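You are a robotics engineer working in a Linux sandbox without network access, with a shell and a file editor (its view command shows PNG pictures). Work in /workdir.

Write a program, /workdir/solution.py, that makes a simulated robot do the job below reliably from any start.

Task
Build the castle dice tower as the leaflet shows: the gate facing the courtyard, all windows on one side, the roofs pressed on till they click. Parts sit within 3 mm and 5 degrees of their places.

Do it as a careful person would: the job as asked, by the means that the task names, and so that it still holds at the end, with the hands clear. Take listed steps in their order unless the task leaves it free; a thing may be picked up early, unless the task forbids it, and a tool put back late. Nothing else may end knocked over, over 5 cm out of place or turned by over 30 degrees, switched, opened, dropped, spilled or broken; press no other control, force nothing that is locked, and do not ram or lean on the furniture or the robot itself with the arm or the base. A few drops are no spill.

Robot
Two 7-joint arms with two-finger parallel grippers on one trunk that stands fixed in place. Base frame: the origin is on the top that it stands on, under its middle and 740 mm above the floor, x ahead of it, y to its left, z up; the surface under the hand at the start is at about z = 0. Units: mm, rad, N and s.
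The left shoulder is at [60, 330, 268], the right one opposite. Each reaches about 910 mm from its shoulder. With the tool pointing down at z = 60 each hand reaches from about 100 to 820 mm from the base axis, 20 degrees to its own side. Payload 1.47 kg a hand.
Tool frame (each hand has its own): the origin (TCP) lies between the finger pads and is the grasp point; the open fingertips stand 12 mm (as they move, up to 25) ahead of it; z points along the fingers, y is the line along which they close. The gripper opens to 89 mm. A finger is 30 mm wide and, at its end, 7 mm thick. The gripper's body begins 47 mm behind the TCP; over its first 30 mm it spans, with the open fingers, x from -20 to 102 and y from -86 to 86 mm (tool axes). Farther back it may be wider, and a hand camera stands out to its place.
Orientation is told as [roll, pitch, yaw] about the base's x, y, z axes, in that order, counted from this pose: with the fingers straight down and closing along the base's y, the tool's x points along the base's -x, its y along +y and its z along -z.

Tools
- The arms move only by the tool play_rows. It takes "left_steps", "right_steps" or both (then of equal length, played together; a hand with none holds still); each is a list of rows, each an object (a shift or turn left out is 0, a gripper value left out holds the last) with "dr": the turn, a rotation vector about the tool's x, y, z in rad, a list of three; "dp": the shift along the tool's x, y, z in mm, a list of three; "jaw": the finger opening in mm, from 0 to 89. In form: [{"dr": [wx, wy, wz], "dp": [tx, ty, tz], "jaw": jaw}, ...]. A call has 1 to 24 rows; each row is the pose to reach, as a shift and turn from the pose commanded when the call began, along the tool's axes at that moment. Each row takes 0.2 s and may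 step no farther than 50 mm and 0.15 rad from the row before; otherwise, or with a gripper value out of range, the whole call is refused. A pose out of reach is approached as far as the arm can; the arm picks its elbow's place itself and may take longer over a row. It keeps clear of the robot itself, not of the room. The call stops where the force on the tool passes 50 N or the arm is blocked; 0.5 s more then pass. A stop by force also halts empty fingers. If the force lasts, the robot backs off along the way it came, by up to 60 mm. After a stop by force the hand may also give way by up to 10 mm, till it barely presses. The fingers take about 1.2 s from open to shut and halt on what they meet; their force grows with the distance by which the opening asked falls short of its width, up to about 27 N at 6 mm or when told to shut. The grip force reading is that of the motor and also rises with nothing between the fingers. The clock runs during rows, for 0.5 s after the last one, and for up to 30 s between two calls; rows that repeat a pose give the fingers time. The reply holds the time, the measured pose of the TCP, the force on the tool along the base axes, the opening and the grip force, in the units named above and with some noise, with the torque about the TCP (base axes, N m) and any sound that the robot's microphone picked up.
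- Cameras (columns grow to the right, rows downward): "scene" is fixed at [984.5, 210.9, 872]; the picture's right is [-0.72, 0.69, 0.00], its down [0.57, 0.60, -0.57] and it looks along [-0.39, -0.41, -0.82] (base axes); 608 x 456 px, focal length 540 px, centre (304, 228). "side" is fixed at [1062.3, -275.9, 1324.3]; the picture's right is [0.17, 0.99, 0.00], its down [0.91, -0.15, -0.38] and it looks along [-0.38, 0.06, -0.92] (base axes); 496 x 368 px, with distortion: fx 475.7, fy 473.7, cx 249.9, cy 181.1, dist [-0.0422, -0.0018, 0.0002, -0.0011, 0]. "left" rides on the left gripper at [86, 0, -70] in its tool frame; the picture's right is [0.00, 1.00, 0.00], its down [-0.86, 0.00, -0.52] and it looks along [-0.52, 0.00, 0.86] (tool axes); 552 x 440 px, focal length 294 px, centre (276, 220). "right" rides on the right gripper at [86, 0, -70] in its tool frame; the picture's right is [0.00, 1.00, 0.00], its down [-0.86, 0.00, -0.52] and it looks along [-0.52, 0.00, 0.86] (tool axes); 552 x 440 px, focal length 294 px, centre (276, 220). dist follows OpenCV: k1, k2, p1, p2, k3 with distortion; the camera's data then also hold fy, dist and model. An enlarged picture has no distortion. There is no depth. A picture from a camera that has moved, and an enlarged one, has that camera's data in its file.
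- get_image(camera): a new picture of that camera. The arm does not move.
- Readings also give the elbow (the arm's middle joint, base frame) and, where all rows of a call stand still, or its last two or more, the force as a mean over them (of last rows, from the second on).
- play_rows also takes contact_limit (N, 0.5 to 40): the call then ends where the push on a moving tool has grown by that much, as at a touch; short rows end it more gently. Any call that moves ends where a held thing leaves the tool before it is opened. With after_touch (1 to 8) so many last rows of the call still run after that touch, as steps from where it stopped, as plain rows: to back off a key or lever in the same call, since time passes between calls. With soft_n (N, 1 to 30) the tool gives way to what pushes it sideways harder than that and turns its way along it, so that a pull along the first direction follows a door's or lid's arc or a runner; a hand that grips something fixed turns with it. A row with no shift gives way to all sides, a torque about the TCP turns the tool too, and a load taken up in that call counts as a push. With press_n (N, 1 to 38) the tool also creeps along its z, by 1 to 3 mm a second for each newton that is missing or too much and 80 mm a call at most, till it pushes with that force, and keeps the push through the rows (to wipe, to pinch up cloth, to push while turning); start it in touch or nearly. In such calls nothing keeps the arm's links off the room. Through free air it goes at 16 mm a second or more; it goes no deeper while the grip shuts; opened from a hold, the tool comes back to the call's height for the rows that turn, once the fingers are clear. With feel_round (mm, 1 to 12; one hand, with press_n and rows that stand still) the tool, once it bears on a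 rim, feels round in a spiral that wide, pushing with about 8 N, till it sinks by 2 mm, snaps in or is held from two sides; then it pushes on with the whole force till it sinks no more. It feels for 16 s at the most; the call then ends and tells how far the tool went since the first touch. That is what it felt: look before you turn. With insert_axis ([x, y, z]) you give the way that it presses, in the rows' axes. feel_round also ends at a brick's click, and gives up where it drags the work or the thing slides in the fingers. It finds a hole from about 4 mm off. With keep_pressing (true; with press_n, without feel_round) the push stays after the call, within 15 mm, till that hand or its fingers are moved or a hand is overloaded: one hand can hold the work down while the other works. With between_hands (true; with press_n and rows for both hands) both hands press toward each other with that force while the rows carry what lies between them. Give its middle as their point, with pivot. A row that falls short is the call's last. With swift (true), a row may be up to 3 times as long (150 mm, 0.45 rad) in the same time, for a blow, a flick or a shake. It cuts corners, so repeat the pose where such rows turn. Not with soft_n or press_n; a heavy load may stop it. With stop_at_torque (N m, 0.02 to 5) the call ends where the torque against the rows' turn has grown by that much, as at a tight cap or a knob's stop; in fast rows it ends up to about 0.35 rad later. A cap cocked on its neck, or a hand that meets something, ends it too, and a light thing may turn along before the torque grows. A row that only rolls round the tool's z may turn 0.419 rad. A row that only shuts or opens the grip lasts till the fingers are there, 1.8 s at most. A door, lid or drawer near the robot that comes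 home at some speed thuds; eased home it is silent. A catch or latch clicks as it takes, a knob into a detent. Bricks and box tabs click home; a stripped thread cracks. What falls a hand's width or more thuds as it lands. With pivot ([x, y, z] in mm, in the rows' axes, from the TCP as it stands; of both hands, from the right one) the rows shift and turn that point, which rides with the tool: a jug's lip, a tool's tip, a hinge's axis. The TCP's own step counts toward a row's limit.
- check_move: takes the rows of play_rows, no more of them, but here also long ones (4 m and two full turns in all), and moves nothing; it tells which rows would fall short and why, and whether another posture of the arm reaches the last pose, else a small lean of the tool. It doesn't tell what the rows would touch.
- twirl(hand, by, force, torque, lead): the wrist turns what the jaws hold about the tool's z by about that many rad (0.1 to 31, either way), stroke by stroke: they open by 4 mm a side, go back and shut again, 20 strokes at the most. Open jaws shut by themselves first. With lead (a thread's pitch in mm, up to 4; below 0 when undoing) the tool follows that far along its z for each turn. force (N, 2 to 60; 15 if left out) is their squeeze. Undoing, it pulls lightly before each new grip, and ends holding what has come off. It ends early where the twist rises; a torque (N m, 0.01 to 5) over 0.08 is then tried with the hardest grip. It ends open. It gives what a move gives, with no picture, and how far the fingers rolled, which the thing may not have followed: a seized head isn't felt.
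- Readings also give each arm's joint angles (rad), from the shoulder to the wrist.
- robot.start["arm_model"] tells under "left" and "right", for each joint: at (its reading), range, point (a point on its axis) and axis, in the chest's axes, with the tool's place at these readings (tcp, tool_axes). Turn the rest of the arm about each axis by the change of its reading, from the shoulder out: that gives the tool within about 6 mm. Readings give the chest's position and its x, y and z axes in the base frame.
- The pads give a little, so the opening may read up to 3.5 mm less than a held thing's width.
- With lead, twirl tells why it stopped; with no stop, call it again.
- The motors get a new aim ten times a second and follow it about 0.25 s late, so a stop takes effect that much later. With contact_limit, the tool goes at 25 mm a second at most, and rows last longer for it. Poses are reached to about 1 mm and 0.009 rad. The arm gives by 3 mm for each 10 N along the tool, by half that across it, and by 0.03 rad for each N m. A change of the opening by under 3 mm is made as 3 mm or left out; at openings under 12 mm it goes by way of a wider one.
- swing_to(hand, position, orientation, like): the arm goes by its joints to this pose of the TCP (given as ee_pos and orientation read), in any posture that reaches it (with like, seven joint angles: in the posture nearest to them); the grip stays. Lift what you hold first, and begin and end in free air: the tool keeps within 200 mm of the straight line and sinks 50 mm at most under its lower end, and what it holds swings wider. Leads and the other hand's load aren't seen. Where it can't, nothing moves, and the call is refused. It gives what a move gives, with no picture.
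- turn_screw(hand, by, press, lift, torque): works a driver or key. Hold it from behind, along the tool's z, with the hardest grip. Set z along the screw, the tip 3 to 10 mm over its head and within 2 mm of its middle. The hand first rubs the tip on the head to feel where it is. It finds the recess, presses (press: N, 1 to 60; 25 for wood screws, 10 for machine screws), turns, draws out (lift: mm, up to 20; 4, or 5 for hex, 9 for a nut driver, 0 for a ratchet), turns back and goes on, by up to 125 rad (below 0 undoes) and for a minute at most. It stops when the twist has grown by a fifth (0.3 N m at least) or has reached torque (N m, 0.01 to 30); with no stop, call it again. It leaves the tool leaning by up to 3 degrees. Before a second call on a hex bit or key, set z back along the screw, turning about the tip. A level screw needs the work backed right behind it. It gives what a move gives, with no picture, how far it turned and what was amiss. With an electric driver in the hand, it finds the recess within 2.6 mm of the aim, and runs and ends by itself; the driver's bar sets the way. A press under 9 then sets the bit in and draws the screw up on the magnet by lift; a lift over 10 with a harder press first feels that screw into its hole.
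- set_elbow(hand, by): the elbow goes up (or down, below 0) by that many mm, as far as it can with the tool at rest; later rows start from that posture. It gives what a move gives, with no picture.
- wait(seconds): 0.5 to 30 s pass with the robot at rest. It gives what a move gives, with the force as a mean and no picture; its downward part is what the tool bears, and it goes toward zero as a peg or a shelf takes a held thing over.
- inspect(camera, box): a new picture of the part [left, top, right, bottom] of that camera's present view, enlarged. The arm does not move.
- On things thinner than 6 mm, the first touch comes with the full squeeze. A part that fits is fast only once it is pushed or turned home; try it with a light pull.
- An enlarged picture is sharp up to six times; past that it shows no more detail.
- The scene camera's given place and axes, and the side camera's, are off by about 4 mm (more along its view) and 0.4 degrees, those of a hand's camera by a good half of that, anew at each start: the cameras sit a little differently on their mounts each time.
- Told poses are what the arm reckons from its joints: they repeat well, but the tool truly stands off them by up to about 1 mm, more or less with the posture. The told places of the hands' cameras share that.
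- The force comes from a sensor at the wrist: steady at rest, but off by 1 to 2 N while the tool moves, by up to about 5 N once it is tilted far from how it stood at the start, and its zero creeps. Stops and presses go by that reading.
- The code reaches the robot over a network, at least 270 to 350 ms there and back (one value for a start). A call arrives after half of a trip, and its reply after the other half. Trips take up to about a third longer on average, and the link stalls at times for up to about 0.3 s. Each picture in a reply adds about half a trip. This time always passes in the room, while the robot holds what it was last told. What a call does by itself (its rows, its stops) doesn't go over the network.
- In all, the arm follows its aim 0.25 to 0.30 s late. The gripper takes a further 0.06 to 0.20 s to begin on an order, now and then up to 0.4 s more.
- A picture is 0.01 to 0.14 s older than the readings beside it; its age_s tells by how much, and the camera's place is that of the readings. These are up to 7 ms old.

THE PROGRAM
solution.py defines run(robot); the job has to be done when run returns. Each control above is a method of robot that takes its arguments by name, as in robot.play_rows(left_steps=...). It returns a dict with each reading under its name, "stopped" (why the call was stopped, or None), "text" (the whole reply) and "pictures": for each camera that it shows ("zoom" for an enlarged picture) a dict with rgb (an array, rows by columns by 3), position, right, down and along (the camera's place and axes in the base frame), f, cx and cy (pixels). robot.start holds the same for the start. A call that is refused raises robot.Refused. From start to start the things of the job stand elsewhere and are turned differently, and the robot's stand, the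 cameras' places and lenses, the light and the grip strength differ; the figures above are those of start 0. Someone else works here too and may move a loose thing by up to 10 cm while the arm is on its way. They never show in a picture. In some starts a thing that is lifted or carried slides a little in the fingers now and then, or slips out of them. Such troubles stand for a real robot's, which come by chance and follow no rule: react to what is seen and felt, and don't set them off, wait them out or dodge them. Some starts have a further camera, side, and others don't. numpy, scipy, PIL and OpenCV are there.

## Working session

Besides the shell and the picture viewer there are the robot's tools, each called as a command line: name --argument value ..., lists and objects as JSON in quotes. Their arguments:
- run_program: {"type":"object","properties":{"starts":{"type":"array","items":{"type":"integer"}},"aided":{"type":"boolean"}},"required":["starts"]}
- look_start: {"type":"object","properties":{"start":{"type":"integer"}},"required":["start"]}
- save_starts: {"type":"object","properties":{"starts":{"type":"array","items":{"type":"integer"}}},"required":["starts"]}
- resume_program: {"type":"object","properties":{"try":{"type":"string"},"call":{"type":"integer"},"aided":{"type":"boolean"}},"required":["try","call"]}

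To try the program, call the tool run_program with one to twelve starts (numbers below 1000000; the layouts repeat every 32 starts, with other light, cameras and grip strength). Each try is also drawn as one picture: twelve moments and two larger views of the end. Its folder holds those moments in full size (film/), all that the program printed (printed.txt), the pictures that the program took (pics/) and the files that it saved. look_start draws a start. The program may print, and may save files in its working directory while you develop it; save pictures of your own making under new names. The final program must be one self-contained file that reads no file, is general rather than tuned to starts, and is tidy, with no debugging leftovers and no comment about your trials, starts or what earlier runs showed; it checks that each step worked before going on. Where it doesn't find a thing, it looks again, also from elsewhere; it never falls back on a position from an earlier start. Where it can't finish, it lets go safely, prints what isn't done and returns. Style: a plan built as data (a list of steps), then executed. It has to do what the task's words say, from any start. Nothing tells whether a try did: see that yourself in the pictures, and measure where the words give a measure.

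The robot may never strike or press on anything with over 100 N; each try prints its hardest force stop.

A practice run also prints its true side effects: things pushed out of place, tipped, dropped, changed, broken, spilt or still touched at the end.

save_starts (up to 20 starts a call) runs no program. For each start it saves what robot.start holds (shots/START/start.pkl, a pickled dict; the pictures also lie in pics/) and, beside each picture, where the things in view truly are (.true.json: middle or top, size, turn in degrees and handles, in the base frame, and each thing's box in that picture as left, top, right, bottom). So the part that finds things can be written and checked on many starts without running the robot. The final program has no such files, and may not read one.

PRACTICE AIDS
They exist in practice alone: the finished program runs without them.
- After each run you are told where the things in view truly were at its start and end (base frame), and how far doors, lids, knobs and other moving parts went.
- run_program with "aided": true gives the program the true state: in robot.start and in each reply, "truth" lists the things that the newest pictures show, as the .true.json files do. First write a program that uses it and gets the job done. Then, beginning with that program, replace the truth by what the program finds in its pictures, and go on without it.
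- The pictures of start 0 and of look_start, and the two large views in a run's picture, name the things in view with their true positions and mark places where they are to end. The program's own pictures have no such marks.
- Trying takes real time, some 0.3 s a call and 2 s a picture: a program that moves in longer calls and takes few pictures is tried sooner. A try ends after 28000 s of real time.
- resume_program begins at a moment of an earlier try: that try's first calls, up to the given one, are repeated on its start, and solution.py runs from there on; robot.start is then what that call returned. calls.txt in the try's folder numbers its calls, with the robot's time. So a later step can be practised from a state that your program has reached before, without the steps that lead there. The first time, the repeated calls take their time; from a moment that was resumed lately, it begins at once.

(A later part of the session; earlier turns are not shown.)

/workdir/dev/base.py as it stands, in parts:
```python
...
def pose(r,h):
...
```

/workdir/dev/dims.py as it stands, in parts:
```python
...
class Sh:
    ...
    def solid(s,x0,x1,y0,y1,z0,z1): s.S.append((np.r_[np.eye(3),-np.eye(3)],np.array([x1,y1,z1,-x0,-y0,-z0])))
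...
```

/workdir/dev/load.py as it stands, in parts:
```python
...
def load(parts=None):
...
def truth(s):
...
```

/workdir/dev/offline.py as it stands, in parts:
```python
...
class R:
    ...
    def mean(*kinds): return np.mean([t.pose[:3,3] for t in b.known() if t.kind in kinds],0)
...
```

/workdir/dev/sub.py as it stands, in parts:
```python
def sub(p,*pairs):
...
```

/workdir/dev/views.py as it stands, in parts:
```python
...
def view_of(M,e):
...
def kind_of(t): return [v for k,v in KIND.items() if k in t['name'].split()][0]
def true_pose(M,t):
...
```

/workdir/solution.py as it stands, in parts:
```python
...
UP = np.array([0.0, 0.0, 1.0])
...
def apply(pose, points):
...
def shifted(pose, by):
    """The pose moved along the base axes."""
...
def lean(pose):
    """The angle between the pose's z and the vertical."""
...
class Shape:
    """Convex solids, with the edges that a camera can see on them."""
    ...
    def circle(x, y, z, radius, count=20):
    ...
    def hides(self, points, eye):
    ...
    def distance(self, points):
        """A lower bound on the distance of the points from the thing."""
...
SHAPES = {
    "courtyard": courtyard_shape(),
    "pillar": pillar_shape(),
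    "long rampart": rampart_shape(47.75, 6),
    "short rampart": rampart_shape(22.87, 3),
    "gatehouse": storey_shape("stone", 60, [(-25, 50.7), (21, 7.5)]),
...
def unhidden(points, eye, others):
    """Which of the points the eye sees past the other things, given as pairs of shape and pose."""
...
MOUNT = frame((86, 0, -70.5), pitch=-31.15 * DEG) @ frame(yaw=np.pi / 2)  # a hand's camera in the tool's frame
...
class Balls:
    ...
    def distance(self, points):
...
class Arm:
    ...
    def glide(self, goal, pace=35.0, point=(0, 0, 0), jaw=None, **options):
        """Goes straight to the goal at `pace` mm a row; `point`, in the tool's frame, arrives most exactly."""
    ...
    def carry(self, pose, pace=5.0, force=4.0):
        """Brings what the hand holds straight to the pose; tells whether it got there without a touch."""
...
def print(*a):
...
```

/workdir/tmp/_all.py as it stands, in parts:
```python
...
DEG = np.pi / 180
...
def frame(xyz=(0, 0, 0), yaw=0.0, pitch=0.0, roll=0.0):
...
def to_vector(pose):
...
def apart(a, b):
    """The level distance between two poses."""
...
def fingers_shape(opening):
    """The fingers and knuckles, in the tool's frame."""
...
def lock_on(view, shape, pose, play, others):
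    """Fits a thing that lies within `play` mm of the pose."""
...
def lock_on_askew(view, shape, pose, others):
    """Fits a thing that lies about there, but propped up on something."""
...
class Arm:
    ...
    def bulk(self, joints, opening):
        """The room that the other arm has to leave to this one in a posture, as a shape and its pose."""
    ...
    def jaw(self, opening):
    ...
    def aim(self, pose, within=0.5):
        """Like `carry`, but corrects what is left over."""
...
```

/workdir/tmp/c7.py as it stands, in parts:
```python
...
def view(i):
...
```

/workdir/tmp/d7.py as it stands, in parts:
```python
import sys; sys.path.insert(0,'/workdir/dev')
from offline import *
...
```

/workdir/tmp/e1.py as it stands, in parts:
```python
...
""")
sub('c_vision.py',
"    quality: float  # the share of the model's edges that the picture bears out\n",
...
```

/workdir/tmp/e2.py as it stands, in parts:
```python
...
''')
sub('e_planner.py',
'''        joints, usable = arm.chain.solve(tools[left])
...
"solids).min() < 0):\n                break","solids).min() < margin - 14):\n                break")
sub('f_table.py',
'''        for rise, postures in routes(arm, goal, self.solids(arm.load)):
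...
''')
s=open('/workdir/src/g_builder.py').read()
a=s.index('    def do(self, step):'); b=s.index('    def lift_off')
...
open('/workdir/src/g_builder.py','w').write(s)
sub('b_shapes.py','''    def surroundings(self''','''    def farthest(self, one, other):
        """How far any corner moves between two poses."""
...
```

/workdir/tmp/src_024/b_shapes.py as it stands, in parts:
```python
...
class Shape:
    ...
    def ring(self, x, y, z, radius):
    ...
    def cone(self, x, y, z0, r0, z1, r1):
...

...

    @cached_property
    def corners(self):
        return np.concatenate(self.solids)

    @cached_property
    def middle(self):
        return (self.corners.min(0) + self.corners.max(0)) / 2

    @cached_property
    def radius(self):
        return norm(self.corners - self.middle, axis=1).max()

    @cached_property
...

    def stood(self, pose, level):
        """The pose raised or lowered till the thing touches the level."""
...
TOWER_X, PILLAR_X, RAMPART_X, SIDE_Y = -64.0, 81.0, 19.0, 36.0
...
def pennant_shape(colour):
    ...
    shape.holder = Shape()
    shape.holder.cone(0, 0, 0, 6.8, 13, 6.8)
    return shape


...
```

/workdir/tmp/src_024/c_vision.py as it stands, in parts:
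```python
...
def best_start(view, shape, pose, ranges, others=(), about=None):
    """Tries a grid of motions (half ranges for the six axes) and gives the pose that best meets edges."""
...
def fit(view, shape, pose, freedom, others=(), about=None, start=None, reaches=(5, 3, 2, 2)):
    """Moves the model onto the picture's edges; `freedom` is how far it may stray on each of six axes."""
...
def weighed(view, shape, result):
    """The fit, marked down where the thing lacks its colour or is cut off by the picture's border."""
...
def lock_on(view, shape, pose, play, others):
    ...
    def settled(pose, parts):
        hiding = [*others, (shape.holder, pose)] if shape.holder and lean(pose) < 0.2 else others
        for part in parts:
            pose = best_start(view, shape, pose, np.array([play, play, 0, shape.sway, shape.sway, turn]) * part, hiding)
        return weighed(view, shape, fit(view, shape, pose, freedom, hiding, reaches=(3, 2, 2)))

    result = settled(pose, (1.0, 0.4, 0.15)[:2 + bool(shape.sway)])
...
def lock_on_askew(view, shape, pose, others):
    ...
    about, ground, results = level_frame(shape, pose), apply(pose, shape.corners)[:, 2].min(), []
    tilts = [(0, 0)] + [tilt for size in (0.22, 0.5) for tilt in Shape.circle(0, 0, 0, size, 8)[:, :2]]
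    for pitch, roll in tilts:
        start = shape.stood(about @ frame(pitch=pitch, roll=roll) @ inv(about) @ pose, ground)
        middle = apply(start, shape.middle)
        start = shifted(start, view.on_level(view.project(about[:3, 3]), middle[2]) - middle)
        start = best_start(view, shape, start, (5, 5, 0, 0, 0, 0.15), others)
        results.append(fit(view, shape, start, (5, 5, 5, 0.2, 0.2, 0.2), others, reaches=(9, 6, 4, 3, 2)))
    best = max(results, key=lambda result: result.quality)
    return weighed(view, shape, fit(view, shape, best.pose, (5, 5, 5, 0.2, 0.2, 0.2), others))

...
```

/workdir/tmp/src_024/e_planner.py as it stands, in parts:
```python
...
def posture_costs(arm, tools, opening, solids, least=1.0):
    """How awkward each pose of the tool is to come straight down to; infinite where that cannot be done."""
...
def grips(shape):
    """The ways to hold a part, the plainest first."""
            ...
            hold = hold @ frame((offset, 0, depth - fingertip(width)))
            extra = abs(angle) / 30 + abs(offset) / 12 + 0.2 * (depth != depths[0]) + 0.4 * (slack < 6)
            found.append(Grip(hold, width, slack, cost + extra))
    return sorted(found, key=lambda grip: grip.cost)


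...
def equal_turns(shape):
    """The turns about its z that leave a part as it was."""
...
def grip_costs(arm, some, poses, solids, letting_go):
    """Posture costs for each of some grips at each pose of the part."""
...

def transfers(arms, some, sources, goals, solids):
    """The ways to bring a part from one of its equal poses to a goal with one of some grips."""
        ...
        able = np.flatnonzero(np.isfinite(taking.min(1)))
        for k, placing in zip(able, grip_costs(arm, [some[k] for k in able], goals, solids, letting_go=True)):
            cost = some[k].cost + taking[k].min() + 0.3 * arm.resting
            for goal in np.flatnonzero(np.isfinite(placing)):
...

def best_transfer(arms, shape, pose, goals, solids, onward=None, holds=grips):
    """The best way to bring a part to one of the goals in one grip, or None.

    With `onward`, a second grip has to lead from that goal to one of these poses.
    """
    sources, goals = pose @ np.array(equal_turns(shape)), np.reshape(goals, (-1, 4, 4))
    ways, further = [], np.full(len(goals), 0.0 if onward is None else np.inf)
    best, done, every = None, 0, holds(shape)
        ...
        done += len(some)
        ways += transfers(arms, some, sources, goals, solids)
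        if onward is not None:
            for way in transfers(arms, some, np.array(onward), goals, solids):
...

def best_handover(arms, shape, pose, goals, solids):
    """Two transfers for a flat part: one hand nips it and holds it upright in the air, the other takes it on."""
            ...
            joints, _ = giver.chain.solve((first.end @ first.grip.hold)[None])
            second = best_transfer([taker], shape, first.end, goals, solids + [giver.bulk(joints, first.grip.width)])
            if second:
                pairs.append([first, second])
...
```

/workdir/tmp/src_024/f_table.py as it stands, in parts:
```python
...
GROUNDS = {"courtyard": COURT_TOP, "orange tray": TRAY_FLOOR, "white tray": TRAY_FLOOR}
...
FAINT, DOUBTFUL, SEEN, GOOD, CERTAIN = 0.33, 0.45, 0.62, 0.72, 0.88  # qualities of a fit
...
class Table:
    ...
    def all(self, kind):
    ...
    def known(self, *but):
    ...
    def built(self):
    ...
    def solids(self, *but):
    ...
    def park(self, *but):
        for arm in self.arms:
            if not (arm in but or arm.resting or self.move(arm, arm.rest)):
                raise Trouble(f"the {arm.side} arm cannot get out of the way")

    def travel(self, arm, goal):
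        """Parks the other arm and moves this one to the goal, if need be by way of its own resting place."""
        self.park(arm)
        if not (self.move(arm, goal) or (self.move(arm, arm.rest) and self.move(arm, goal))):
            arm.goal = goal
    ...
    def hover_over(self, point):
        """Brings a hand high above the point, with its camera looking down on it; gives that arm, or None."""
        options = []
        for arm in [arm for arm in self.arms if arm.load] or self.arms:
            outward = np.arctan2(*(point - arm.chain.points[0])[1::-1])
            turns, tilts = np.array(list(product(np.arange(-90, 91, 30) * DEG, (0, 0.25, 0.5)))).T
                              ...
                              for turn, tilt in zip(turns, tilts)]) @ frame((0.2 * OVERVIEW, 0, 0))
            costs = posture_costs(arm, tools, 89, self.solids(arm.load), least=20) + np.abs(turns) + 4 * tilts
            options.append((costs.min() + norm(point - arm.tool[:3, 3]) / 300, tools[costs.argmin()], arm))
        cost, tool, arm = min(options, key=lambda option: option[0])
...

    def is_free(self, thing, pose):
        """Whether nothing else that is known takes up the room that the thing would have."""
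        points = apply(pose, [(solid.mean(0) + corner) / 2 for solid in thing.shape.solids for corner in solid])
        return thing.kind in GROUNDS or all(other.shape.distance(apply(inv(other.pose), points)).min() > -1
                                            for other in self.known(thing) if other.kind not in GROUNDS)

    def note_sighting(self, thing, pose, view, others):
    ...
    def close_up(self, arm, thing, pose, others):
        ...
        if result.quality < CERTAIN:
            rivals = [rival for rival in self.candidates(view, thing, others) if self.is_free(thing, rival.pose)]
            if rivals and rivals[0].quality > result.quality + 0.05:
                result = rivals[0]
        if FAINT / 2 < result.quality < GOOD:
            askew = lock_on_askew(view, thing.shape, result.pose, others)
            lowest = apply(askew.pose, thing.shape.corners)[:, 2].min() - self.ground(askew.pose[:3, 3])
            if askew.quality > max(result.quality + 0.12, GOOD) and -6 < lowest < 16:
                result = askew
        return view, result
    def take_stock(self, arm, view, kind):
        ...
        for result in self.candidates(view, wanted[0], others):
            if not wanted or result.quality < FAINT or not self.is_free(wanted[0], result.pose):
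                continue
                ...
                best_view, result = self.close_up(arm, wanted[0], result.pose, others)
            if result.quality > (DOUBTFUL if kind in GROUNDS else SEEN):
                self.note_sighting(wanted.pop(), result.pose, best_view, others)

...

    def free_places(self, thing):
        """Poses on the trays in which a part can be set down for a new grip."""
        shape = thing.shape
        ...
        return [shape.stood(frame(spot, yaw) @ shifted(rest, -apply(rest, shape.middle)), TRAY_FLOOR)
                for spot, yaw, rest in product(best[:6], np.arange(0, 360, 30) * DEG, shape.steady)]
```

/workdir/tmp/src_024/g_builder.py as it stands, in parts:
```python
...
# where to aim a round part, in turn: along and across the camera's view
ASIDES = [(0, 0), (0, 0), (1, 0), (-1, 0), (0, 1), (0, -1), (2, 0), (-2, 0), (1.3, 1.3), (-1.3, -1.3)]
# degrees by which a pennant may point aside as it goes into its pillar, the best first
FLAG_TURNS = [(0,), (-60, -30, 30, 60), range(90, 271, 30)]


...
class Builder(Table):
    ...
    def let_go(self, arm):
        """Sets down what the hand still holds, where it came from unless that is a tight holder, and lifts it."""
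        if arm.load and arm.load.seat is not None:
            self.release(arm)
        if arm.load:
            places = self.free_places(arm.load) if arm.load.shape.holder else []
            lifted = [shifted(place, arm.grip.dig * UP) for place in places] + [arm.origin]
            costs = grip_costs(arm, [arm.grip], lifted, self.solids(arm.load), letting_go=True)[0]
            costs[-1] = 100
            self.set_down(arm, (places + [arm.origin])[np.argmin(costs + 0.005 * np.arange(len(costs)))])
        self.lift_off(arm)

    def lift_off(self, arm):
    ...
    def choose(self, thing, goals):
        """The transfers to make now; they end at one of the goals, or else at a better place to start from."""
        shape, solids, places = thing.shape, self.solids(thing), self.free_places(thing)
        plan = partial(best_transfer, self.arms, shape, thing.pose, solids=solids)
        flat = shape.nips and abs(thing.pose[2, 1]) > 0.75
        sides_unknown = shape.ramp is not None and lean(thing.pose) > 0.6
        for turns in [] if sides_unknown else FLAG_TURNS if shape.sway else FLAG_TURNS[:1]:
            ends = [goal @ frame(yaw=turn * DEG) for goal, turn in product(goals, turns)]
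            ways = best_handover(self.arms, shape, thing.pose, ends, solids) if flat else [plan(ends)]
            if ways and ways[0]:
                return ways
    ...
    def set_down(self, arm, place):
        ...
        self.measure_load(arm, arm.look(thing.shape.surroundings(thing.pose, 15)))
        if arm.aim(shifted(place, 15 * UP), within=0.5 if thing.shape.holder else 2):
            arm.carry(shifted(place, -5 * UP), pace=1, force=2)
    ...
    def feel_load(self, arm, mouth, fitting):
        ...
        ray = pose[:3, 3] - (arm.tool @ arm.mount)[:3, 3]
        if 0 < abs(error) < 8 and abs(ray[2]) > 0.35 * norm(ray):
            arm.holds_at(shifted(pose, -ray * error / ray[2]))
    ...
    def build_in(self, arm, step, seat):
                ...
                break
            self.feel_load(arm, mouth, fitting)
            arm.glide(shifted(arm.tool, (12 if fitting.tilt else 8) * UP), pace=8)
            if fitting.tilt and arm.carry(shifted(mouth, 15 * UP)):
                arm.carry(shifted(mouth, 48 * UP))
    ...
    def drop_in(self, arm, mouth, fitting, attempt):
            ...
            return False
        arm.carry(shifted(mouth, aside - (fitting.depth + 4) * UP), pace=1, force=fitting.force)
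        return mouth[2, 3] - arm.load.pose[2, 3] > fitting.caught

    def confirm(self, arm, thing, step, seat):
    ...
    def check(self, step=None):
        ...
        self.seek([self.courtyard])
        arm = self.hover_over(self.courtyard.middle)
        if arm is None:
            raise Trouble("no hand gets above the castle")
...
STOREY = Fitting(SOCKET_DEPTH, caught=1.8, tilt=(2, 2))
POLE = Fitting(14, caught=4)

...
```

```bash
cd /workdir && export OMP_NUM_THREADS=1 && cat > tmp/e.py <<'E'
import sys; sys.path.insert(0,'/workdir/dev')
from sub import sub
sub('f_table.py','''    def is_free(self, thing, pose):
        """Whether nothing else that is known takes up the room that the thing would have."""
        points = apply(pose, [(solid.mean(0) + corner) / 2 for solid in thing.shape.solids for corner in solid])
        return thing.kind in GROUNDS or all(other.shape.distance(apply(inv(other.pose), points)).min() > -1
                                            for other in self.known(thing) if other.kind not in GROUNDS)
''','''    def is_free(self, view, thing, pose):
        """Whether no other known part takes up that room, and none of the same look shows at that spot."""
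        shape, middle = thing.shape, apply(pose, thing.shape.middle)
        inside = apply(pose, [(solid.mean(0) + corner) / 2 for solid in shape.solids for corner in solid])
        sight_line = middle + np.outer(np.arange(-20, 21, 2), middle - view.eye) / norm(middle - view.eye)
        for other in self.known(thing):
            if thing.kind not in GROUNDS and other.kind not in GROUNDS:
                alike = other.shape.colour == shape.colour and abs(lean(other.pose) - lean(pose)) < 0.3
                gaps = [other.shape.distance(apply(inv(other.pose), points)).min() for points in (inside, sight_line)]
                if gaps[0] < -1 or (alike and gaps[1] < 2):
                    return False
        return True
''','if self.is_free(thing, rival.pose)]','if self.is_free(view, thing, rival.pose)]',
'not self.is_free(wanted[0], result.pose)','not self.is_free(view, wanted[0], result.pose)',
'''            if result.quality > (DOUBTFUL if kind in GROUNDS else SEEN):
''','''            if result.quality > (DOUBTFUL if kind in GROUNDS else SEEN) and self.is_free(view, wanted[0], result.pose):
''',
'''        if FAINT / 2 < result.quality < GOOD:
''','''        if FAINT / 2 < result.quality < GOOD and not (thing.shape.holder and lean(result.pose) < 0.2 < result.quality - 0.3):
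''',
'''        options = []
        for arm in [arm for arm in self.arms if arm.load] or self.arms:
''','''        options, ring = [], Shape.circle(*point[:2], 45, 55, 12)
        for arm in [arm for arm in self.arms if arm.load] or self.arms:
''',
'''            costs = posture_costs(arm, tools, 89, self.solids(arm.load), least=20) + np.abs(turns) + 4 * tilts
''','''            solids = self.solids(arm.load)
            shown = np.array([unhidden(ring, eye, solids).mean() for eye in (tools @ arm.mount)[:, :3, 3]])
            costs = posture_costs(arm, tools, 89, solids, least=20) + np.abs(turns) + 4 * tilts + 6 * (1 - shown)
''')
sub('e_planner.py','''            extra = abs(angle) / 30 + abs(offset) / 12 + 0.2 * (depth != depths[0]) + 0.4 * (slack < 6)
''','''            extra = abs(angle) / 30 + abs(offset) / 12 + 0.2 * (depth != depths[0]) + 0.4 * (slack < 6)
            if shape.sway and shape.hides(np.array([[0, 0, -4.0]]), (hold @ MOUNT)[:3, 3])[0]:
                extra += 3  # a flag that hides the foot of its pole from the camera
''')
sub('g_builder.py','''POLE = Fitting(14, caught=4)''','''POLE = Fitting(14, caught=11)''',
'''ASIDES = [(0, 0), (0, 0), (1, 0), (-1, 0), (0, 1), (0, -1), (2, 0), (-2, 0), (1.3, 1.3), (-1.3, -1.3)]
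''','''ASIDES = [(0, 0), (0, 0), (-1, 0), (1, 0), (0, 1), (0, -1), (-2, 0), (2, 0), (0, 0),
          (1.3, 1.3), (-1.3, -1.3), (1.3, -1.3), (-1.3, 1.3), (-3.5, 0), (3.5, 0), (-5, 0), (5, 0)]
''',
'''        if 0 < abs(error) < 8 and''','''        if 0 < abs(error) < 12 and''',
'''            self.feel_load(arm, mouth, fitting)
            arm.glide(shifted(arm.tool, (12 if fitting.tilt else 8) * UP), pace=8)
''','''            rise = max(0, mouth[2, 3] - thing.pose[2, 3]) + (12 if fitting.tilt else 8)
            self.feel_load(arm, mouth, fitting)
            arm.glide(shifted(arm.tool, rise * UP), pace=8)
''',
'''        arm.carry(shifted(mouth, aside - (fitting.depth + 4) * UP), pace=1, force=fitting.force)
        return mouth[2, 3] - arm.load.pose[2, 3] > fitting.caught
''','''        touched = not arm.carry(shifted(mouth, aside - (fitting.depth + 5) * UP), pace=1, force=fitting.force)
        return touched and mouth[2, 3] - arm.load.pose[2, 3] > fitting.caught
''')
E
python tmp/e.py; dev/mk.sh; python - <<'E'
import solution as s, numpy as np
sh=s.SHAPES['red pennant']
for g in s.grips(sh):
    if g.slack==6:
        eye=(g.hold@s.MOUNT)[:3,3]; t=np.degrees(np.arctan2(g.hold[0,2],-g.hold[2,2]))
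        if abs(t)<25: print(round(g.cost,2),round(t),eye.round(),g.hold[:3,3].round(), [int(sh.hides(np.array([[0,0,z]]),eye)[0]) for z in (-2.,-4.,-6.,-8.,-10.)],[int(sh.hides(np.array([[np.sign(eye[0])*2.5,0,z]]),eye)[0]) for z in (0,3.,6.,9.,12)])
E
```

```text
0.0 0 [-81.   0. 131.] [ 5.  0. 61.] [1, 0, 0, 0, 0] [0, 0, 0, 0, 0]
0.0 0 [ 91.  -0. 131.] [ 5.  0. 61.] [1, 0, 0, 0, 0] [0, 0, 0, 0, 1]
0.25 7 [-92.   0. 119.] [ 3.  0. 60.] [1, 0, 0, 0, 0] [0, 0, 0, 0, 0]
0.25 7 [ 79.  -0. 142.] [ 3.  0. 60.] [1, 0, 0, 0, 0] [0, 1, 1, 1, 1]
0.25 -7 [102.  -0. 119.] [ 7.  0. 60.] [0, 0, 0, 0, 0] [0, 0, 0, 0, 0]
0.42 0 [-76.   0. 131.] [10.  0. 61.] [1, 0, 0, 0, 0] [0, 0, 0, 0, 0]
0.42 0 [-86.   0. 131.] [ 0.  0. 61.] [1, 0, 0, 0, 0] [0, 0, 0, 0, 0]
0.42 0 [ 86.  -0. 131.] [ 0.  0. 61.] [1, 0, 0, 0, 0] [0, 0, 0, 1, 1]
0.42 0 [ 96.  -0. 131.] [10. -0. 61.] [1, 0, 0, 0, 0] [0, 0, 0, 0, 0]
0.5 15 [-101.    0.  106.] [ 0.  0. 60.] [0, 0, 0, 0, 0] [0, 0, 0, 0, 0]
0.5 -15 [111.  -0. 106.] [10.  0. 60.] [0, 0, 0, 0, 0] [0, 0, 0, 0, 0]
0.67 7 [-87.   0. 120.] [ 8.  0. 61.] [1, 0, 0, 0, 0] [0, 0, 0, 0, 0]
0.67 7 [-97.   0. 118.] [-2.  0. 60.] [1, 0, 0, 0, 0] [0, 0, 0, 0, 0]
0.67 7 [ 84.  -0. 142.] [ 8. -0. 61.] [1, 0, 0, 0, 0] [0, 0, 1, 1, 1]
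0.67 -7 [-74.   0. 142.] [ 2.  0. 61.] [1, 0, 0, 0, 0] [0, 0, 0, 0, 0]
0.67 -7 [ 97.  -0. 120.] [ 2.  0. 61.] [1, 0, 0, 0, 0] [0, 0, 0, 0, 0]
0.67 -7 [107.  -0. 118.] [12. -0. 60.] [0, 0, 0, 0, 0] [0, 0, 0, 0, 0]
0.75 22 [-108.    0.   91.] [-2.  0. 59.] [0, 0, 0, 0, 0] [0, 0, 0, 0, 0]
0.75 -22 [118.  -0.  91.] [12.  0. 59.] [0, 0, 0, 0, 0] [0, 0, 0, 0, 0]
0.92 15 [-96.   0. 107.] [ 5.  0. 61.] [0, 0, 0, 0, 0] [0, 0, 0, 0, 0]
0.92 15 [-106.    0.  105.] [-4.  0. 59.] [0, 0, 0, 0, 0] [0, 0, 0, 0, 0]
0.92 -15 [106.  -0. 107.] [ 5.  0. 61.] [0, 0, 0, 0, 0] [0, 0, 0, 0, 0]
0.92 -15 [116.  -0. 105.] [14. -0. 59.] [0, 0, 0, 0, 0] [0, 0, 0, 0, 0]
1.17 22 [-104.    0.   93.] [ 3.  0. 61.] [0, 0, 0, 0, 0] [0, 0, 0, 0, 0]
1.17 22 [-113.    0.   90.] [-6.  0. 57.] [0, 0, 0, 0, 0] [0, 0, 0, 0, 0]
1.17 -22 [114.  -0.  93.] [ 7.  0. 61.] [0, 0, 0, 0, 0] [0, 0, 0, 0, 0]
1.17 -22 [123.  -0.  90.] [16. -0. 57.] [0, 0, 0, 0, 0] [0, 0, 0, 0, 0]
3.25 -7 [-69.   0. 142.] [ 7.  0. 60.] [1, 1, 0, 0, 0] [0, 0, 0, 0, 0]
3.5 15 [ 65.  -0. 150.] [ 0.  0. 60.] [1, 1, 1, 1, 1] [1, 1, 1, 1, 1]
3.5 -15 [-55.   0. 150.] [10.  0. 60.] [1, 1, 0, 0, 0] [0, 0, 0, 0, 0]
3.67 7 [ 74.  -0. 141.] [-2.  0. 60.] [1, 1, 1, 0, 0] [1, 1, 1, 1, 1]
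3.67 -7 [-64.   0. 141.] [12.  0. 60.] [1, 1, 0, 0, 0] [0, 0, 0, 0, 0]
3.75 22 [ 51.  -0. 157.] [-2.  0. 59.] [1, 1, 1, 1, 1] [1, 1, 1, 1, 1]
3.75 -22 [-41.   0. 157.] [12.  0. 59.] [1, 1, 1, 1, 0] [0, 0, 0, 0, 0]
3.92 15 [ 60.  -0. 149.] [-4.  0. 59.] [1, 1, 1, 1, 1] [1, 1, 1, 1, 1]
3.92 15 [ 70.  -0. 152.] [ 5. -0. 61.] [1, 1, 1, 1, 1] [1, 1, 1, 1, 1]
3.92 -15 [-50.   0. 149.] [14.  0. 59.] [1, 1, 1, 0, 0] [0, 0, 0, 0, 0]
3.92 -15 [-60.   0. 152.] [ 5.  0. 61.] [1, 1, 0, 0, 0] [0, 0, 0, 0, 0]
4.17 22 [ 46.  -0. 155.] [-6.  0. 57.] [1, 1, 1, 1, 1] [1, 1, 1, 1, 1]
4.17 22 [ 55.  -0. 159.] [ 3. -0. 61.] [1, 1, 1, 1, 1] [1, 1, 1, 1, 1]
4.17 -22 [-36.   0. 155.] [16.  0. 57.] [1, 1, 1, 1, 0] [0, 0, 0, 0, 0]
4.17 -22 [-45.   0. 159.] [ 7.  0. 61.] [1, 1, 1, 0, 0] [0, 0, 0, 0, 0]
```

```bash
cd /workdir && export OMP_NUM_THREADS=1 && cat > tmp/e.py <<'E'
import sys; sys.path.insert(0,'/workdir/dev')
from sub import sub
sub('f_table.py','''        if FAINT / 2 < result.quality < GOOD and not (thing.shape.holder and lean(result.pose) < 0.2 < result.quality - 0.3):
''','''        if FAINT / 2 < result.quality < GOOD:
''')
sub('e_planner.py','''            if shape.sway and shape.hides(np.array([[0, 0, -4.0]]), (hold @ MOUNT)[:3, 3])[0]:
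                extra += 3  # a flag that hides the foot of its pole from the camera
''','''            eye = (hold @ MOUNT)[:3, 3]
            if shape.sway and eye[0] > 0:  # the flag may hide the foot of its pole from the camera
                extra += 0.4 + 3 * shape.hides(np.array([[2.5, 0, 6]]), eye)[0]
''',
'''def best_transfer(arms, shape, pose, goals, solids, onward=None, holds=grips):
    """The best way to bring a part to one of the goals in one grip, or None.

    With `onward`, a second grip has to lead from that goal to one of these poses.
    """
    sources, goals = pose @ np.array(equal_turns(shape)), np.reshape(goals, (-1, 4, 4))
''','''def best_transfer(arms, shape, pose, goals, solids, tolls=0.0, onward=None, holds=grips):
    """The best way to bring a part to one of the goals in one grip, or None; `tolls` are the goals' own costs.

    With `onward`, a second grip has to lead from that goal to one of these poses.
    """
    sources, goals = pose @ np.array(equal_turns(shape)), np.reshape(goals, (-1, 4, 4))
''','''        ways += transfers(arms, some, sources, goals, solids)
''','''        ways += transfers(arms, some, sources, goals, solids, tolls)
''','''def transfers(arms, some, sources, goals, solids):''','''def transfers(arms, some, sources, goals, solids, tolls=0.0):''',
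'''        for k, placing in zip(able, grip_costs(arm, [some[k] for k in able], goals, solids, letting_go=True)):
''','''        for k, placing in zip(able, grip_costs(arm, [some[k] for k in able], goals, solids, letting_go=True) + tolls):
''','''def best_handover(arms, shape, pose, goals, solids):''','''def best_handover(arms, shape, pose, goals, solids, tolls):''',
'''            second = best_transfer([taker], shape, first.end, goals, solids + [giver.bulk(joints, first.grip.width)])
''','''            obstacles = solids + [giver.bulk(joints, first.grip.width)]
            second = best_transfer([taker], shape, first.end, goals, obstacles, tolls)
''')
sub('g_builder.py','''# degrees by which a pennant may point aside as it goes into its pillar, the best first
FLAG_TURNS = [(0,), (-60, -30, 30, 60), range(90, 271, 30)]
''','''# the angles by which a pennant may point aside as it goes into a hole, the least first
FLAG_TURNS = np.array(sorted(range(-150, 181, 30), key=abs)) * DEG
''','''        for turns in [] if sides_unknown else FLAG_TURNS if shape.sway else FLAG_TURNS[:1]:
            ends = [goal @ frame(yaw=turn * DEG) for goal, turn in product(goals, turns)]
            ways = best_handover(self.arms, shape, thing.pose, ends, solids) if flat else [plan(ends)]
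''','''        if not sides_unknown:
            turns = FLAG_TURNS if shape.sway else FLAG_TURNS[:1]
            ends = [goal @ frame(yaw=turn) for goal, turn in product(goals, turns)]
            tolls = np.tile(0.8 * (turns != 0) + 0.4 * np.abs(turns), len(goals))
            ways = best_handover(self.arms, shape, thing.pose, ends, solids, tolls) if flat else [plan(ends, tolls=tolls)]
''',
'''        """Sets down what the hand still holds, where it came from unless that is a tight holder, and lifts it."""
        if arm.load and arm.load.seat is not None:
            self.release(arm)
        if arm.load:
            places = self.free_places(arm.load) if arm.load.shape.holder else []
            lifted = [shifted(place, arm.grip.dig * UP) for place in places] + [arm.origin]
            costs = grip_costs(arm, [arm.grip], lifted, self.solids(arm.load), letting_go=True)[0]
            costs[-1] = 100
            self.set_down(arm, (places + [arm.origin])[np.argmin(costs + 0.005 * np.arange(len(costs)))])
        self.lift_off(arm)
''','''        """Sets what the hand still holds down on a tray, and lifts the hand."""
        thing = arm.load
        if thing and thing.seat is not None:
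            self.release(arm)
        elif thing:
            places = self.free_places(thing, thing.shape.rests)
            lifted = [shifted(place, arm.grip.dig * UP) for place in places]
            costs = grip_costs(arm, [arm.grip], lifted, self.solids(thing), letting_go=True)[0]
            costs += 0.005 * np.arange(len(costs))
            for k in np.argsort(costs)[:5]:
                if arm.load and np.isfinite(costs[k]):
                    self.attempt(self.set_down, arm, places[k])
            if arm.load:
                self.set_down(arm, arm.origin)
        self.lift_off(arm)
''',
'''        shape, solids, places = thing.shape, self.solids(thing), self.free_places(thing)
''','''        shape, solids, places = thing.shape, self.solids(thing), self.free_places(thing, thing.shape.steady)
''',
'''        if arm.aim(shifted(place, 15 * UP), within=0.5 if thing.shape.holder else 2):''','''        if arm.aim(shifted(place, 15 * UP), within=2):''',
'''                for arm in self.arms:
                    arm.shunned.append(arm.goal)
                    self.attempt(self.let_go, arm)
                if self.built() and not any(arm.load for arm in self.arms):
                    self.attempt(self.check)
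''','''                for arm in self.arms:
                    arm.shunned.append(arm.goal)
                    any(self.attempt(self.let_go, arm) for _ in range(3))
                if any(arm.load for arm in self.arms):
                    return
                if self.built():
                    self.attempt(self.check)
''',
'''        arm = self.hover_over(self.courtyard.middle)
''','''        arm = self.hover_over(apply(self.courtyard.pose, (RAMPART_X, 0, 0)))
''')
sub('f_table.py','''    def free_places(self, thing):
        """Poses on the trays in which a part can be set down for a new grip."""''','''    def free_places(self, thing, rests):
        """Poses on the trays in which a part can be set down, lying in one of these ways."""''',
'''np.arange(0, 360, 30) * DEG, shape.steady)]''','''np.arange(0, 360, 30) * DEG, rests)]''')
sub('b_shapes.py','''    def stood(self, pose, level):''','''    @cached_property
    def planted(self):
        """The part as it shows when it stands in its holder."""
        shape = Shape(self.colour)
        shape.solids, shape.edges = self.solids + self.holder.solids, self.edges + self.holder.edges
        shape.flanks = self.flanks
        return shape

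    def looks(self, pose):
        return self.planted if self.holder and lean(pose) < 0.2 else self

    def stood(self, pose, level):''','''    shape.holder.cone(0, 0, 0, 6.8, 13, 6.8)
''','''    shape.holder.cone(0, 0, 0, 6.8, 13, 6.8)
    shape.holder.ring(0, 0, 13, 2.39)
''')
sub('c_vision.py','''        hiding = [*others, (shape.holder, pose)] if shape.holder and lean(pose) < 0.2 else others
        for part in parts:
            pose = best_start(view, shape, pose, np.array([play, play, 0, shape.sway, shape.sway, turn]) * part, hiding)
        return weighed(view, shape, fit(view, shape, pose, freedom, hiding, reaches=(3, 2, 2)))
''','''        model = shape.looks(pose)
        for part in parts:
            pose = best_start(view, model, pose, np.array([play, play, 0, shape.sway, shape.sway, turn]) * part, others)
        return weighed(view, shape, fit(view, model, pose, freedom, others, reaches=(3, 2, 2)))
''','''    tilts = [(0, 0)] + [tilt for size in (0.22, 0.5) for tilt in Shape.circle(0, 0, 0, size, 8)[:, :2]]
''','''    tilts = [(0, 0)] + [tilt for size in (0.22, 0.5) for tilt in Shape.circle(0, 0, 0, size, 8)[:, :2]]
    model, freedom = shape.looks(pose), (5, 5, 5, 0.2, 0.2, 0.2)
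''','''        start = best_start(view, shape, start, (5, 5, 0, 0, 0, 0.15), others)
        results.append(fit(view, shape, start, (5, 5, 5, 0.2, 0.2, 0.2), others, reaches=(9, 6, 4, 3, 2)))
''','''        start = best_start(view, model, start, (5, 5, 0, 0, 0, 0.15), others)
        results.append(fit(view, model, start, freedom, others, reaches=(9, 6, 4, 3, 2)))
''','''fit(view, shape, best.pose, (5, 5, 5, 0.2, 0.2, 0.2), others))''','''fit(view, model, best.pose, freedom, others))''')
E
python tmp/e.py; dev/mk.sh; cat dev/load.py dev/views.py | head -70; cat tmp/p3.py
```

```text
import glob,pickle,json,sys,time
G={}
def load(parts=None):
    src=''.join(open(f).read() for f in sorted(glob.glob('/workdir/src/*.py')) if parts is None or f.split('/')[-1][0] in parts)
    open('/workdir/tmp/_all.py','w').write(src)
    sys.path.insert(0,'/workdir/tmp')
    import importlib; return importlib.import_module('_all')
def truth(s):
    T=[]
    for f in glob.glob(f'/workdir/shots/{s%32}/pics/*.true.json'):
        for t in json.load(open(f))['things']:
            if not any(u['name']==t['name'] and u['centre']==t['centre'] for u in T): T.append(t)
    return T
def start(s): return pickle.load(open(f'/workdir/shots/{s}/start.pkl','rb'))
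def draw(view,items,im=None,gamma=.8):
    import cv2,numpy as np
    if im is None: im=(255*(view.rgb[...,::-1]/255.)**gamma).astype('u1').copy()
    for it in items:
        shape,pose=it[:2]; others=it[2] if len(it)>2 else ()
        _,px,_=view.edge_points(shape,pose,others)
        for u in px: cv2.circle(im,tuple(np.round(u*16).astype(int)),13,(0,255,0) if len(it)<4 else it[3],-1,cv2.LINE_AA,4)
    return im
def sheet(ims,n,out,size=None):
    import cv2,numpy as np
    size=size or ims[0].shape[1::-1]
    ims=[cv2.resize(i,size,interpolation=cv2.INTER_AREA) for i in ims]
    while len(ims)%n: ims.append(ims[0]*0)
    cv2.imwrite(out,np.vstack([np.hstack(ims[i:i+n]) for i in range(0,len(ims),n)]))
import pickle,cv2,numpy as np
def view_of(M,e):
    return M.View(dict(f=e['f'],cx=e['cx'],cy=e['cy'],rgb=cv2.imdecode(e['png'],1)),e['pose'],e['mat'])
KIND={'courtyard':'courtyard','gatehouse':'gatehouse','beige':'beige storey','purple':'purple storey','crown':'crown','long':'long rampart','short':'short rampart','pillar':'pillar','red':'red pennant','yellow':'yellow pennant','roof':'roof'}
def kind_of(t): return [v for k,v in KIND.items() if k in t['name'].split()][0]
def true_pose(M,t):
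    k=kind_of(t); sh=M.SHAPES[k]; yaw=np.radians(t['yaw'])
    if k=='short rampart': yaw+=np.pi/2
    rot=M.frame(yaw=yaw)
    if t['tilt']>20: rot=M.frame(yaw=yaw)@M.frame(pitch=np.radians(t['tilt']))
    return M.shifted(rot,np.array(t['centre'])-M.apply(rot,sh.middle))
import sys; sys.path.insert(0,'/workdir/dev')
from load import *; from views import *
import types
M=load()
np.set_printoptions(precision=2,suppress=True,linewidth=200)
def remeasure(e):
    v=view_of(M,e); f=[f for f in e['fits'] if f[0]=='measure_load'][0]; k,p0,p1=f[1:4]
    oth=[(M.SHAPES[kk],p) for kk,p,_,ld in e['things'] if not ld]+[(M.fingers_shape(round(e['opening'])),e['tool'])]
    th=M.Thing(k,'',p0); res=[p0]
    arm=types.SimpleNamespace(load=th,tool=e['tool'],grip=M.Grip(M.inv(p0)@e['tool'],e['opening'],6,0),holds_at=lambda p:(res.append(p),setattr(th,"pose",p)))
    me=types.SimpleNamespace(occluders=lambda *a:oth)
    M.Builder.measure_load(me,arm,v)
    return v,k,oth,p0,res[-2],res[-1]
if __name__=='__main__':
  ims=[]
  for a in sys.argv[1:]:
    r,ii=a.split(':'); L=pickle.load(open(f'/workdir/runs/{r}/log.pkl','rb'))
    for i in map(int,ii.split(',')):
        v,k,oth,p0,p1,p2=remeasure(L[i]); d=lambda a,b:M.to_vector(M.inv(a)@b)*(1,1,1,57.3,57.3,57.3)
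        print(r,i,k,'fit',d(p0,p1),'last',d(p1,p2))
        im=draw(v,[(M.SHAPES[k],p2,oth)],gamma=.7); im=im[110:,186:366].copy(); cv2.putText(im,f'{r[-2:]}:{i}',(4,16),0,.5,(255,255,0),1); ims.append(im)
  sheet(ims,9,'/workdir/tmp/a.png')
```

```bash
cd /workdir && export OMP_NUM_THREADS=1 && cat > tmp/p4.py <<'E'
import sys; sys.path.insert(0,'/workdir/dev')
from load import *; from views import *
M=load()
np.set_printoptions(precision=1,suppress=True,linewidth=200,floatmode='fixed',sign=' ')
for run in sorted(glob.glob('runs/02[34]_*')):
    try: L=pickle.load(open(run+'/log.pkl','rb'))
    except: continue
    s=int(run.split('start')[1]); T={kind_of(t):true_pose(M,t) for t in truth(s)}
    for i,e in enumerate(L):
        f=[f for f in e['fits'] if f[0]=='sight' and 'penn' in f[1]]
        if not f: continue
        k,p0,p1,q=f[0][1:]
        if k not in T or M.apart(T[k],p0)>10: continue
        v=view_of(M,e); oth=[(M.SHAPES[kk],p) for kk,p,_,_ in e['things'] if kk!=k]+[(M.fingers_shape(round(e['opening'])),e['tool'])]
        r=M.lock_on(v,M.SHAPES[k],p0,4,oth); d=lambda b:M.to_vector(M.inv(T[k])@b)*(1,1,1,57.3,57.3,57.3)
        a=M.lock_on_askew(v,M.SHAPES[k],r.pose,oth)
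        print(run[5:],i,k[:3],'toward' if M.apply(M.inv(p0),v.eye)[0]>0 else 'away  ',f'old {q:.2f}',d(p1),f'new {r.quality:.2f}',d(r.pose),f'askew {a.quality:.2f}',d(a.pose))
E
python tmp/p4.py
```

```text
023_start36 94 red toward old 0.80 [ 0.5  2.5  0.1  0.0  3.0 -0.4] new 0.79 [ 0.3  2.5  0.1  0.0  3.1 -0.4] askew 0.81 [-0.4  2.6  0.4  0.1  4.1 -0.4]
023_start36 98 yel toward old 0.82 [-1.6  3.2  0.3  0.3  4.2 -0.3] new 0.84 [-1.9  3.3  0.3  0.3  4.5 -0.3] askew 0.84 [-2.0  3.3  0.0  0.3  4.5 -0.3]
023_start51 65 red away   old 0.73 [-3.2  1.9  0.9  0.9  4.8  0.4] new 0.72 [-2.3  1.9  0.6  0.9  3.9  0.4] askew 0.78 [-4.2  1.8  5.9  0.8  2.5  0.2]
023_start60 78 red away   old 0.87 [-3.6  1.7  0.7  0.5  5.0  0.2] new 0.81 [-2.7  1.7  0.4  0.5  4.1  0.1] askew 0.80 [-3.6  1.7  3.1  0.5  3.4  0.1]
023_start60 87 yel away   old 0.92 [-4.8  1.3  0.6 -0.1  4.9 -0.2] new 0.78 [-0.9  1.3  0.1 -0.1  1.2  0.2] askew 0.81 [-3.9  1.3  2.2 -0.0  0.8  0.1]
023_start62 63 red toward old 0.82 [-0.0  0.7  0.0  0.2  2.6  0.1] new 0.84 [-0.6  0.8  0.2  0.2  3.3  0.2] askew 0.76 [ 0.3  0.8  2.3  0.3  3.8  0.1]
023_start62 67 yel toward old 0.80 [-0.4  1.1  0.1  0.3  3.3  0.1] new 0.83 [-0.8  1.2  0.3  0.3  3.8 -0.1] askew 0.84 [-0.7  1.2  0.8  0.3  4.0 -0.2]
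024_start33 64 red away   old 0.78 [-4.9  0.2  0.9  0.3  6.2  1.0] new 0.80 [-0.8  0.3  0.1  0.3  2.0  1.0] askew 0.94 [-4.0  0.1  5.3  0.1  2.4 -0.3]
024_start33 70 yel away   old 0.91 [-4.3  0.5  0.6 -0.0  5.0 -0.0] new 0.84 [-3.0  0.4  0.4 -0.0  3.6  0.1] askew 0.87 [-4.9  0.4  3.5 -0.0  2.1  0.1]
024_start46 56 red toward old 0.79 [-0.4  0.7  0.0  0.0  2.1  0.3] new 0.78 [-0.4  0.7  0.1  0.0  2.1  0.3] askew 0.77 [-0.4  0.7  0.4  0.1  2.3  0.3]
024_start46 63 yel away   old 0.74 [-2.7  1.1  0.4  0.3  4.5  0.5] new 0.72 [-1.9  1.1  0.2  0.3  3.7  0.5] askew 0.74 [-3.6  1.2  3.1  0.4  2.3  0.3]
024_start49 75 red toward old 0.76 [ 0.3  2.0  0.2  0.6  3.5  0.2] new 0.78 [ 0.1  2.0  0.2  0.5  3.8  0.2] askew 0.78 [ 0.1  2.0  0.4  0.5  3.8  0.2]
024_start51 58 red away   old 0.62 [-5.6  1.0  1.3  0.7  7.4  0.4] new 0.79 [-2.7  0.9  0.7  0.6  4.3  0.5] askew 0.89 [-3.9  0.9  5.7  0.5  3.3  0.4]
024_start51 62 red toward old 0.70 [-0.5  1.1  0.1  0.5  1.9  0.5] new 0.70 [-0.8  1.0  0.3  0.4  2.3  0.4] askew 0.73 [-12.1  -0.6   3.2  -1.3  15.9   1.1]
024_start57 69 red away   old 0.75 [-3.9  0.8  0.6 -0.1  4.9 -0.0] new 0.78 [-3.2  0.8  0.4 -0.1  4.2 -0.0] askew 0.82 [-4.0  0.8  3.0 -0.1  3.6  0.0]
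024_start57 75 yel away   old 0.74 [-4.0  1.1  0.3 -0.1  4.7  0.4] new 0.73 [-2.9  1.1  0.1 -0.0  3.6  0.5] askew 0.75 [-3.8  1.1  1.6 -0.2  2.9  0.4]
024_start60 69 red away   old 0.76 [-4.1  1.6  0.7  0.8  5.5  0.3] new 0.81 [-2.9  1.6  0.5  0.7  4.2  0.4] askew 0.89 [-3.6  1.5  3.4  0.6  3.7  0.3]
024_start60 70 red away   old 0.80 [-3.5  1.5  0.7  0.8  4.6  0.5] new 0.82 [-3.0  1.5  0.7  0.8  4.1  0.5] askew 0.85 [-3.7  1.4  3.0  0.6  3.6 -0.0]
024_start60 76 yel away   old 0.78 [-3.4  2.1  0.2  0.3  4.3  0.0] new 0.72 [-2.6  2.1  0.1  0.3  3.4  0.3] askew 0.73 [-3.3  2.0  1.4  0.2  2.8  0.1]
024_start65 70 red away   old 0.79 [-5.0  0.6  1.0  0.4  6.5  0.4] new 0.82 [-0.7  0.6  0.2  0.3  2.0  0.5] askew 0.93 [-3.7  0.6  4.7  0.3  2.7  0.3]
024_start65 76 yel away   old 0.77 [-3.7  1.0  0.5  0.5  4.7  0.6] new 0.64 [-0.6  1.0  0.1  0.4  1.7  0.7] askew 0.79 [-3.8  1.0  2.6  0.4  2.3  0.5]
024_start68 61 red toward old 0.73 [-0.3  1.4  0.2 -0.2  2.7  0.3] new 0.74 [-0.9  1.5  0.3 -0.2  3.4  0.3] askew 0.79 [ 0.6  1.5  1.4 -0.1  2.5  0.3]
024_start68 65 yel toward old 0.83 [-1.7  2.5  0.4  0.5  3.9  0.0] new 0.69 [-1.0  2.6  0.2  0.5  2.9  0.5] askew 0.85 [-1.7  2.5  1.1  0.4  4.3  0.0]
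```

```bash
cd /workdir && export OMP_NUM_THREADS=1 && cat > tmp/e.py <<'E'
import sys; sys.path.insert(0,'/workdir/dev')
from sub import sub
sub('f_table.py','''            if askew.quality > max(result.quality + 0.12, GOOD) and -6 < lowest < 16:
''','''            if askew.quality > max(result.quality + 0.12, GOOD) and -6 < lowest < 16 and lean(askew.pose) > 0.12:
''')
E
python tmp/e.py; cat > dev/drop.py <<'E'

# ---- practice: let parts fall after the lift, to exercise the recovery
_take = Builder.take


def _dropping(table, thing, way):
    _take(table, thing, way)
    if thing.kind in _DROPS and thing.seat is None and not any(a.load for a in table.arms if a is not way.arm):
        _DROPS.remove(thing.kind)
        arm = way.arm
        arm.glide(shifted(arm.tool, np.r_[np.random.uniform(-2, 2, 2), np.random.uniform(35, 55)]))
        arm.jaw(arm.opening + 10)


Builder.take = _dropping
E
cat dev/drop.py > tmp/xa.py; cat >> tmp/xa.py <<'E'
_DROPS = ['pillar', 'pillar', 'short rampart', 'long rampart', 'long rampart', 'red pennant', 'yellow pennant']
PLAN[:] = [s for s in PLAN if s.kind not in ('gatehouse', 'beige storey', 'purple storey', 'crown', 'roof')]
E
cat dev/drop.py > tmp/xb.py; cat >> tmp/xb.py <<'E'
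_DROPS = ['gatehouse', 'beige storey', 'purple storey', 'crown', 'roof', 'roof', 'roof']
PLAN[:] = [s for s in PLAN if s.kind in ('gatehouse', 'beige storey', 'purple storey', 'crown', 'roof', 'castle')]
E
dev/mk.sh tmp/xa.py;  (python dev/offline.py 1 14 19 3 > tmp/o1.txt & python dev/offline.py 25 28 17 4 > tmp/o2.txt; wait; cat tmp/o1.txt tmp/o2.txt)
```

```text
1 roof r c1.5 t8>8 (2s) | turn 30 r c0.8 t0>0 | yello r c2.7 t23>23 (1s) | turn 90 r c0.8 t0>0
14 turn 30 r c0.8 t0>0 | yello r c2.2 t15>15 (1s) | turn -60 r c0.8 t0>0
19 roof r c1.6 t8>7 (3s) | turn 30 l c1.1 t0>0 | yello l c2.3 t30>30 (0s) | turn -60 l c1.1 t0>0
3 
25 roof r c1.8 t8>7 (3s) | turn -60 r c0.8 t0>0 | yello r c2.4 t23>22 (1s) | turn -60 r c0.8 t0>0
28 roof r c1.6 t8>8 (3s) | turn 30 l c1.1 t0>0 | yello r c2.4 t15>15 (1s) | turn -60 l c1.4 t0>0
17 short RELAY l c0.3 t0>0 / r c0.3 t0>0 (1s)
4 short RELAY l c0.3 t0>0 / r c0.3 t0>0 (1s)/workdir/tmp/_all.py:1448: UserWarning: Gimbal lock detected. Setting third angle to zero since it is not possible to uniquely determine all angles.
  arm.swing(joints)
```

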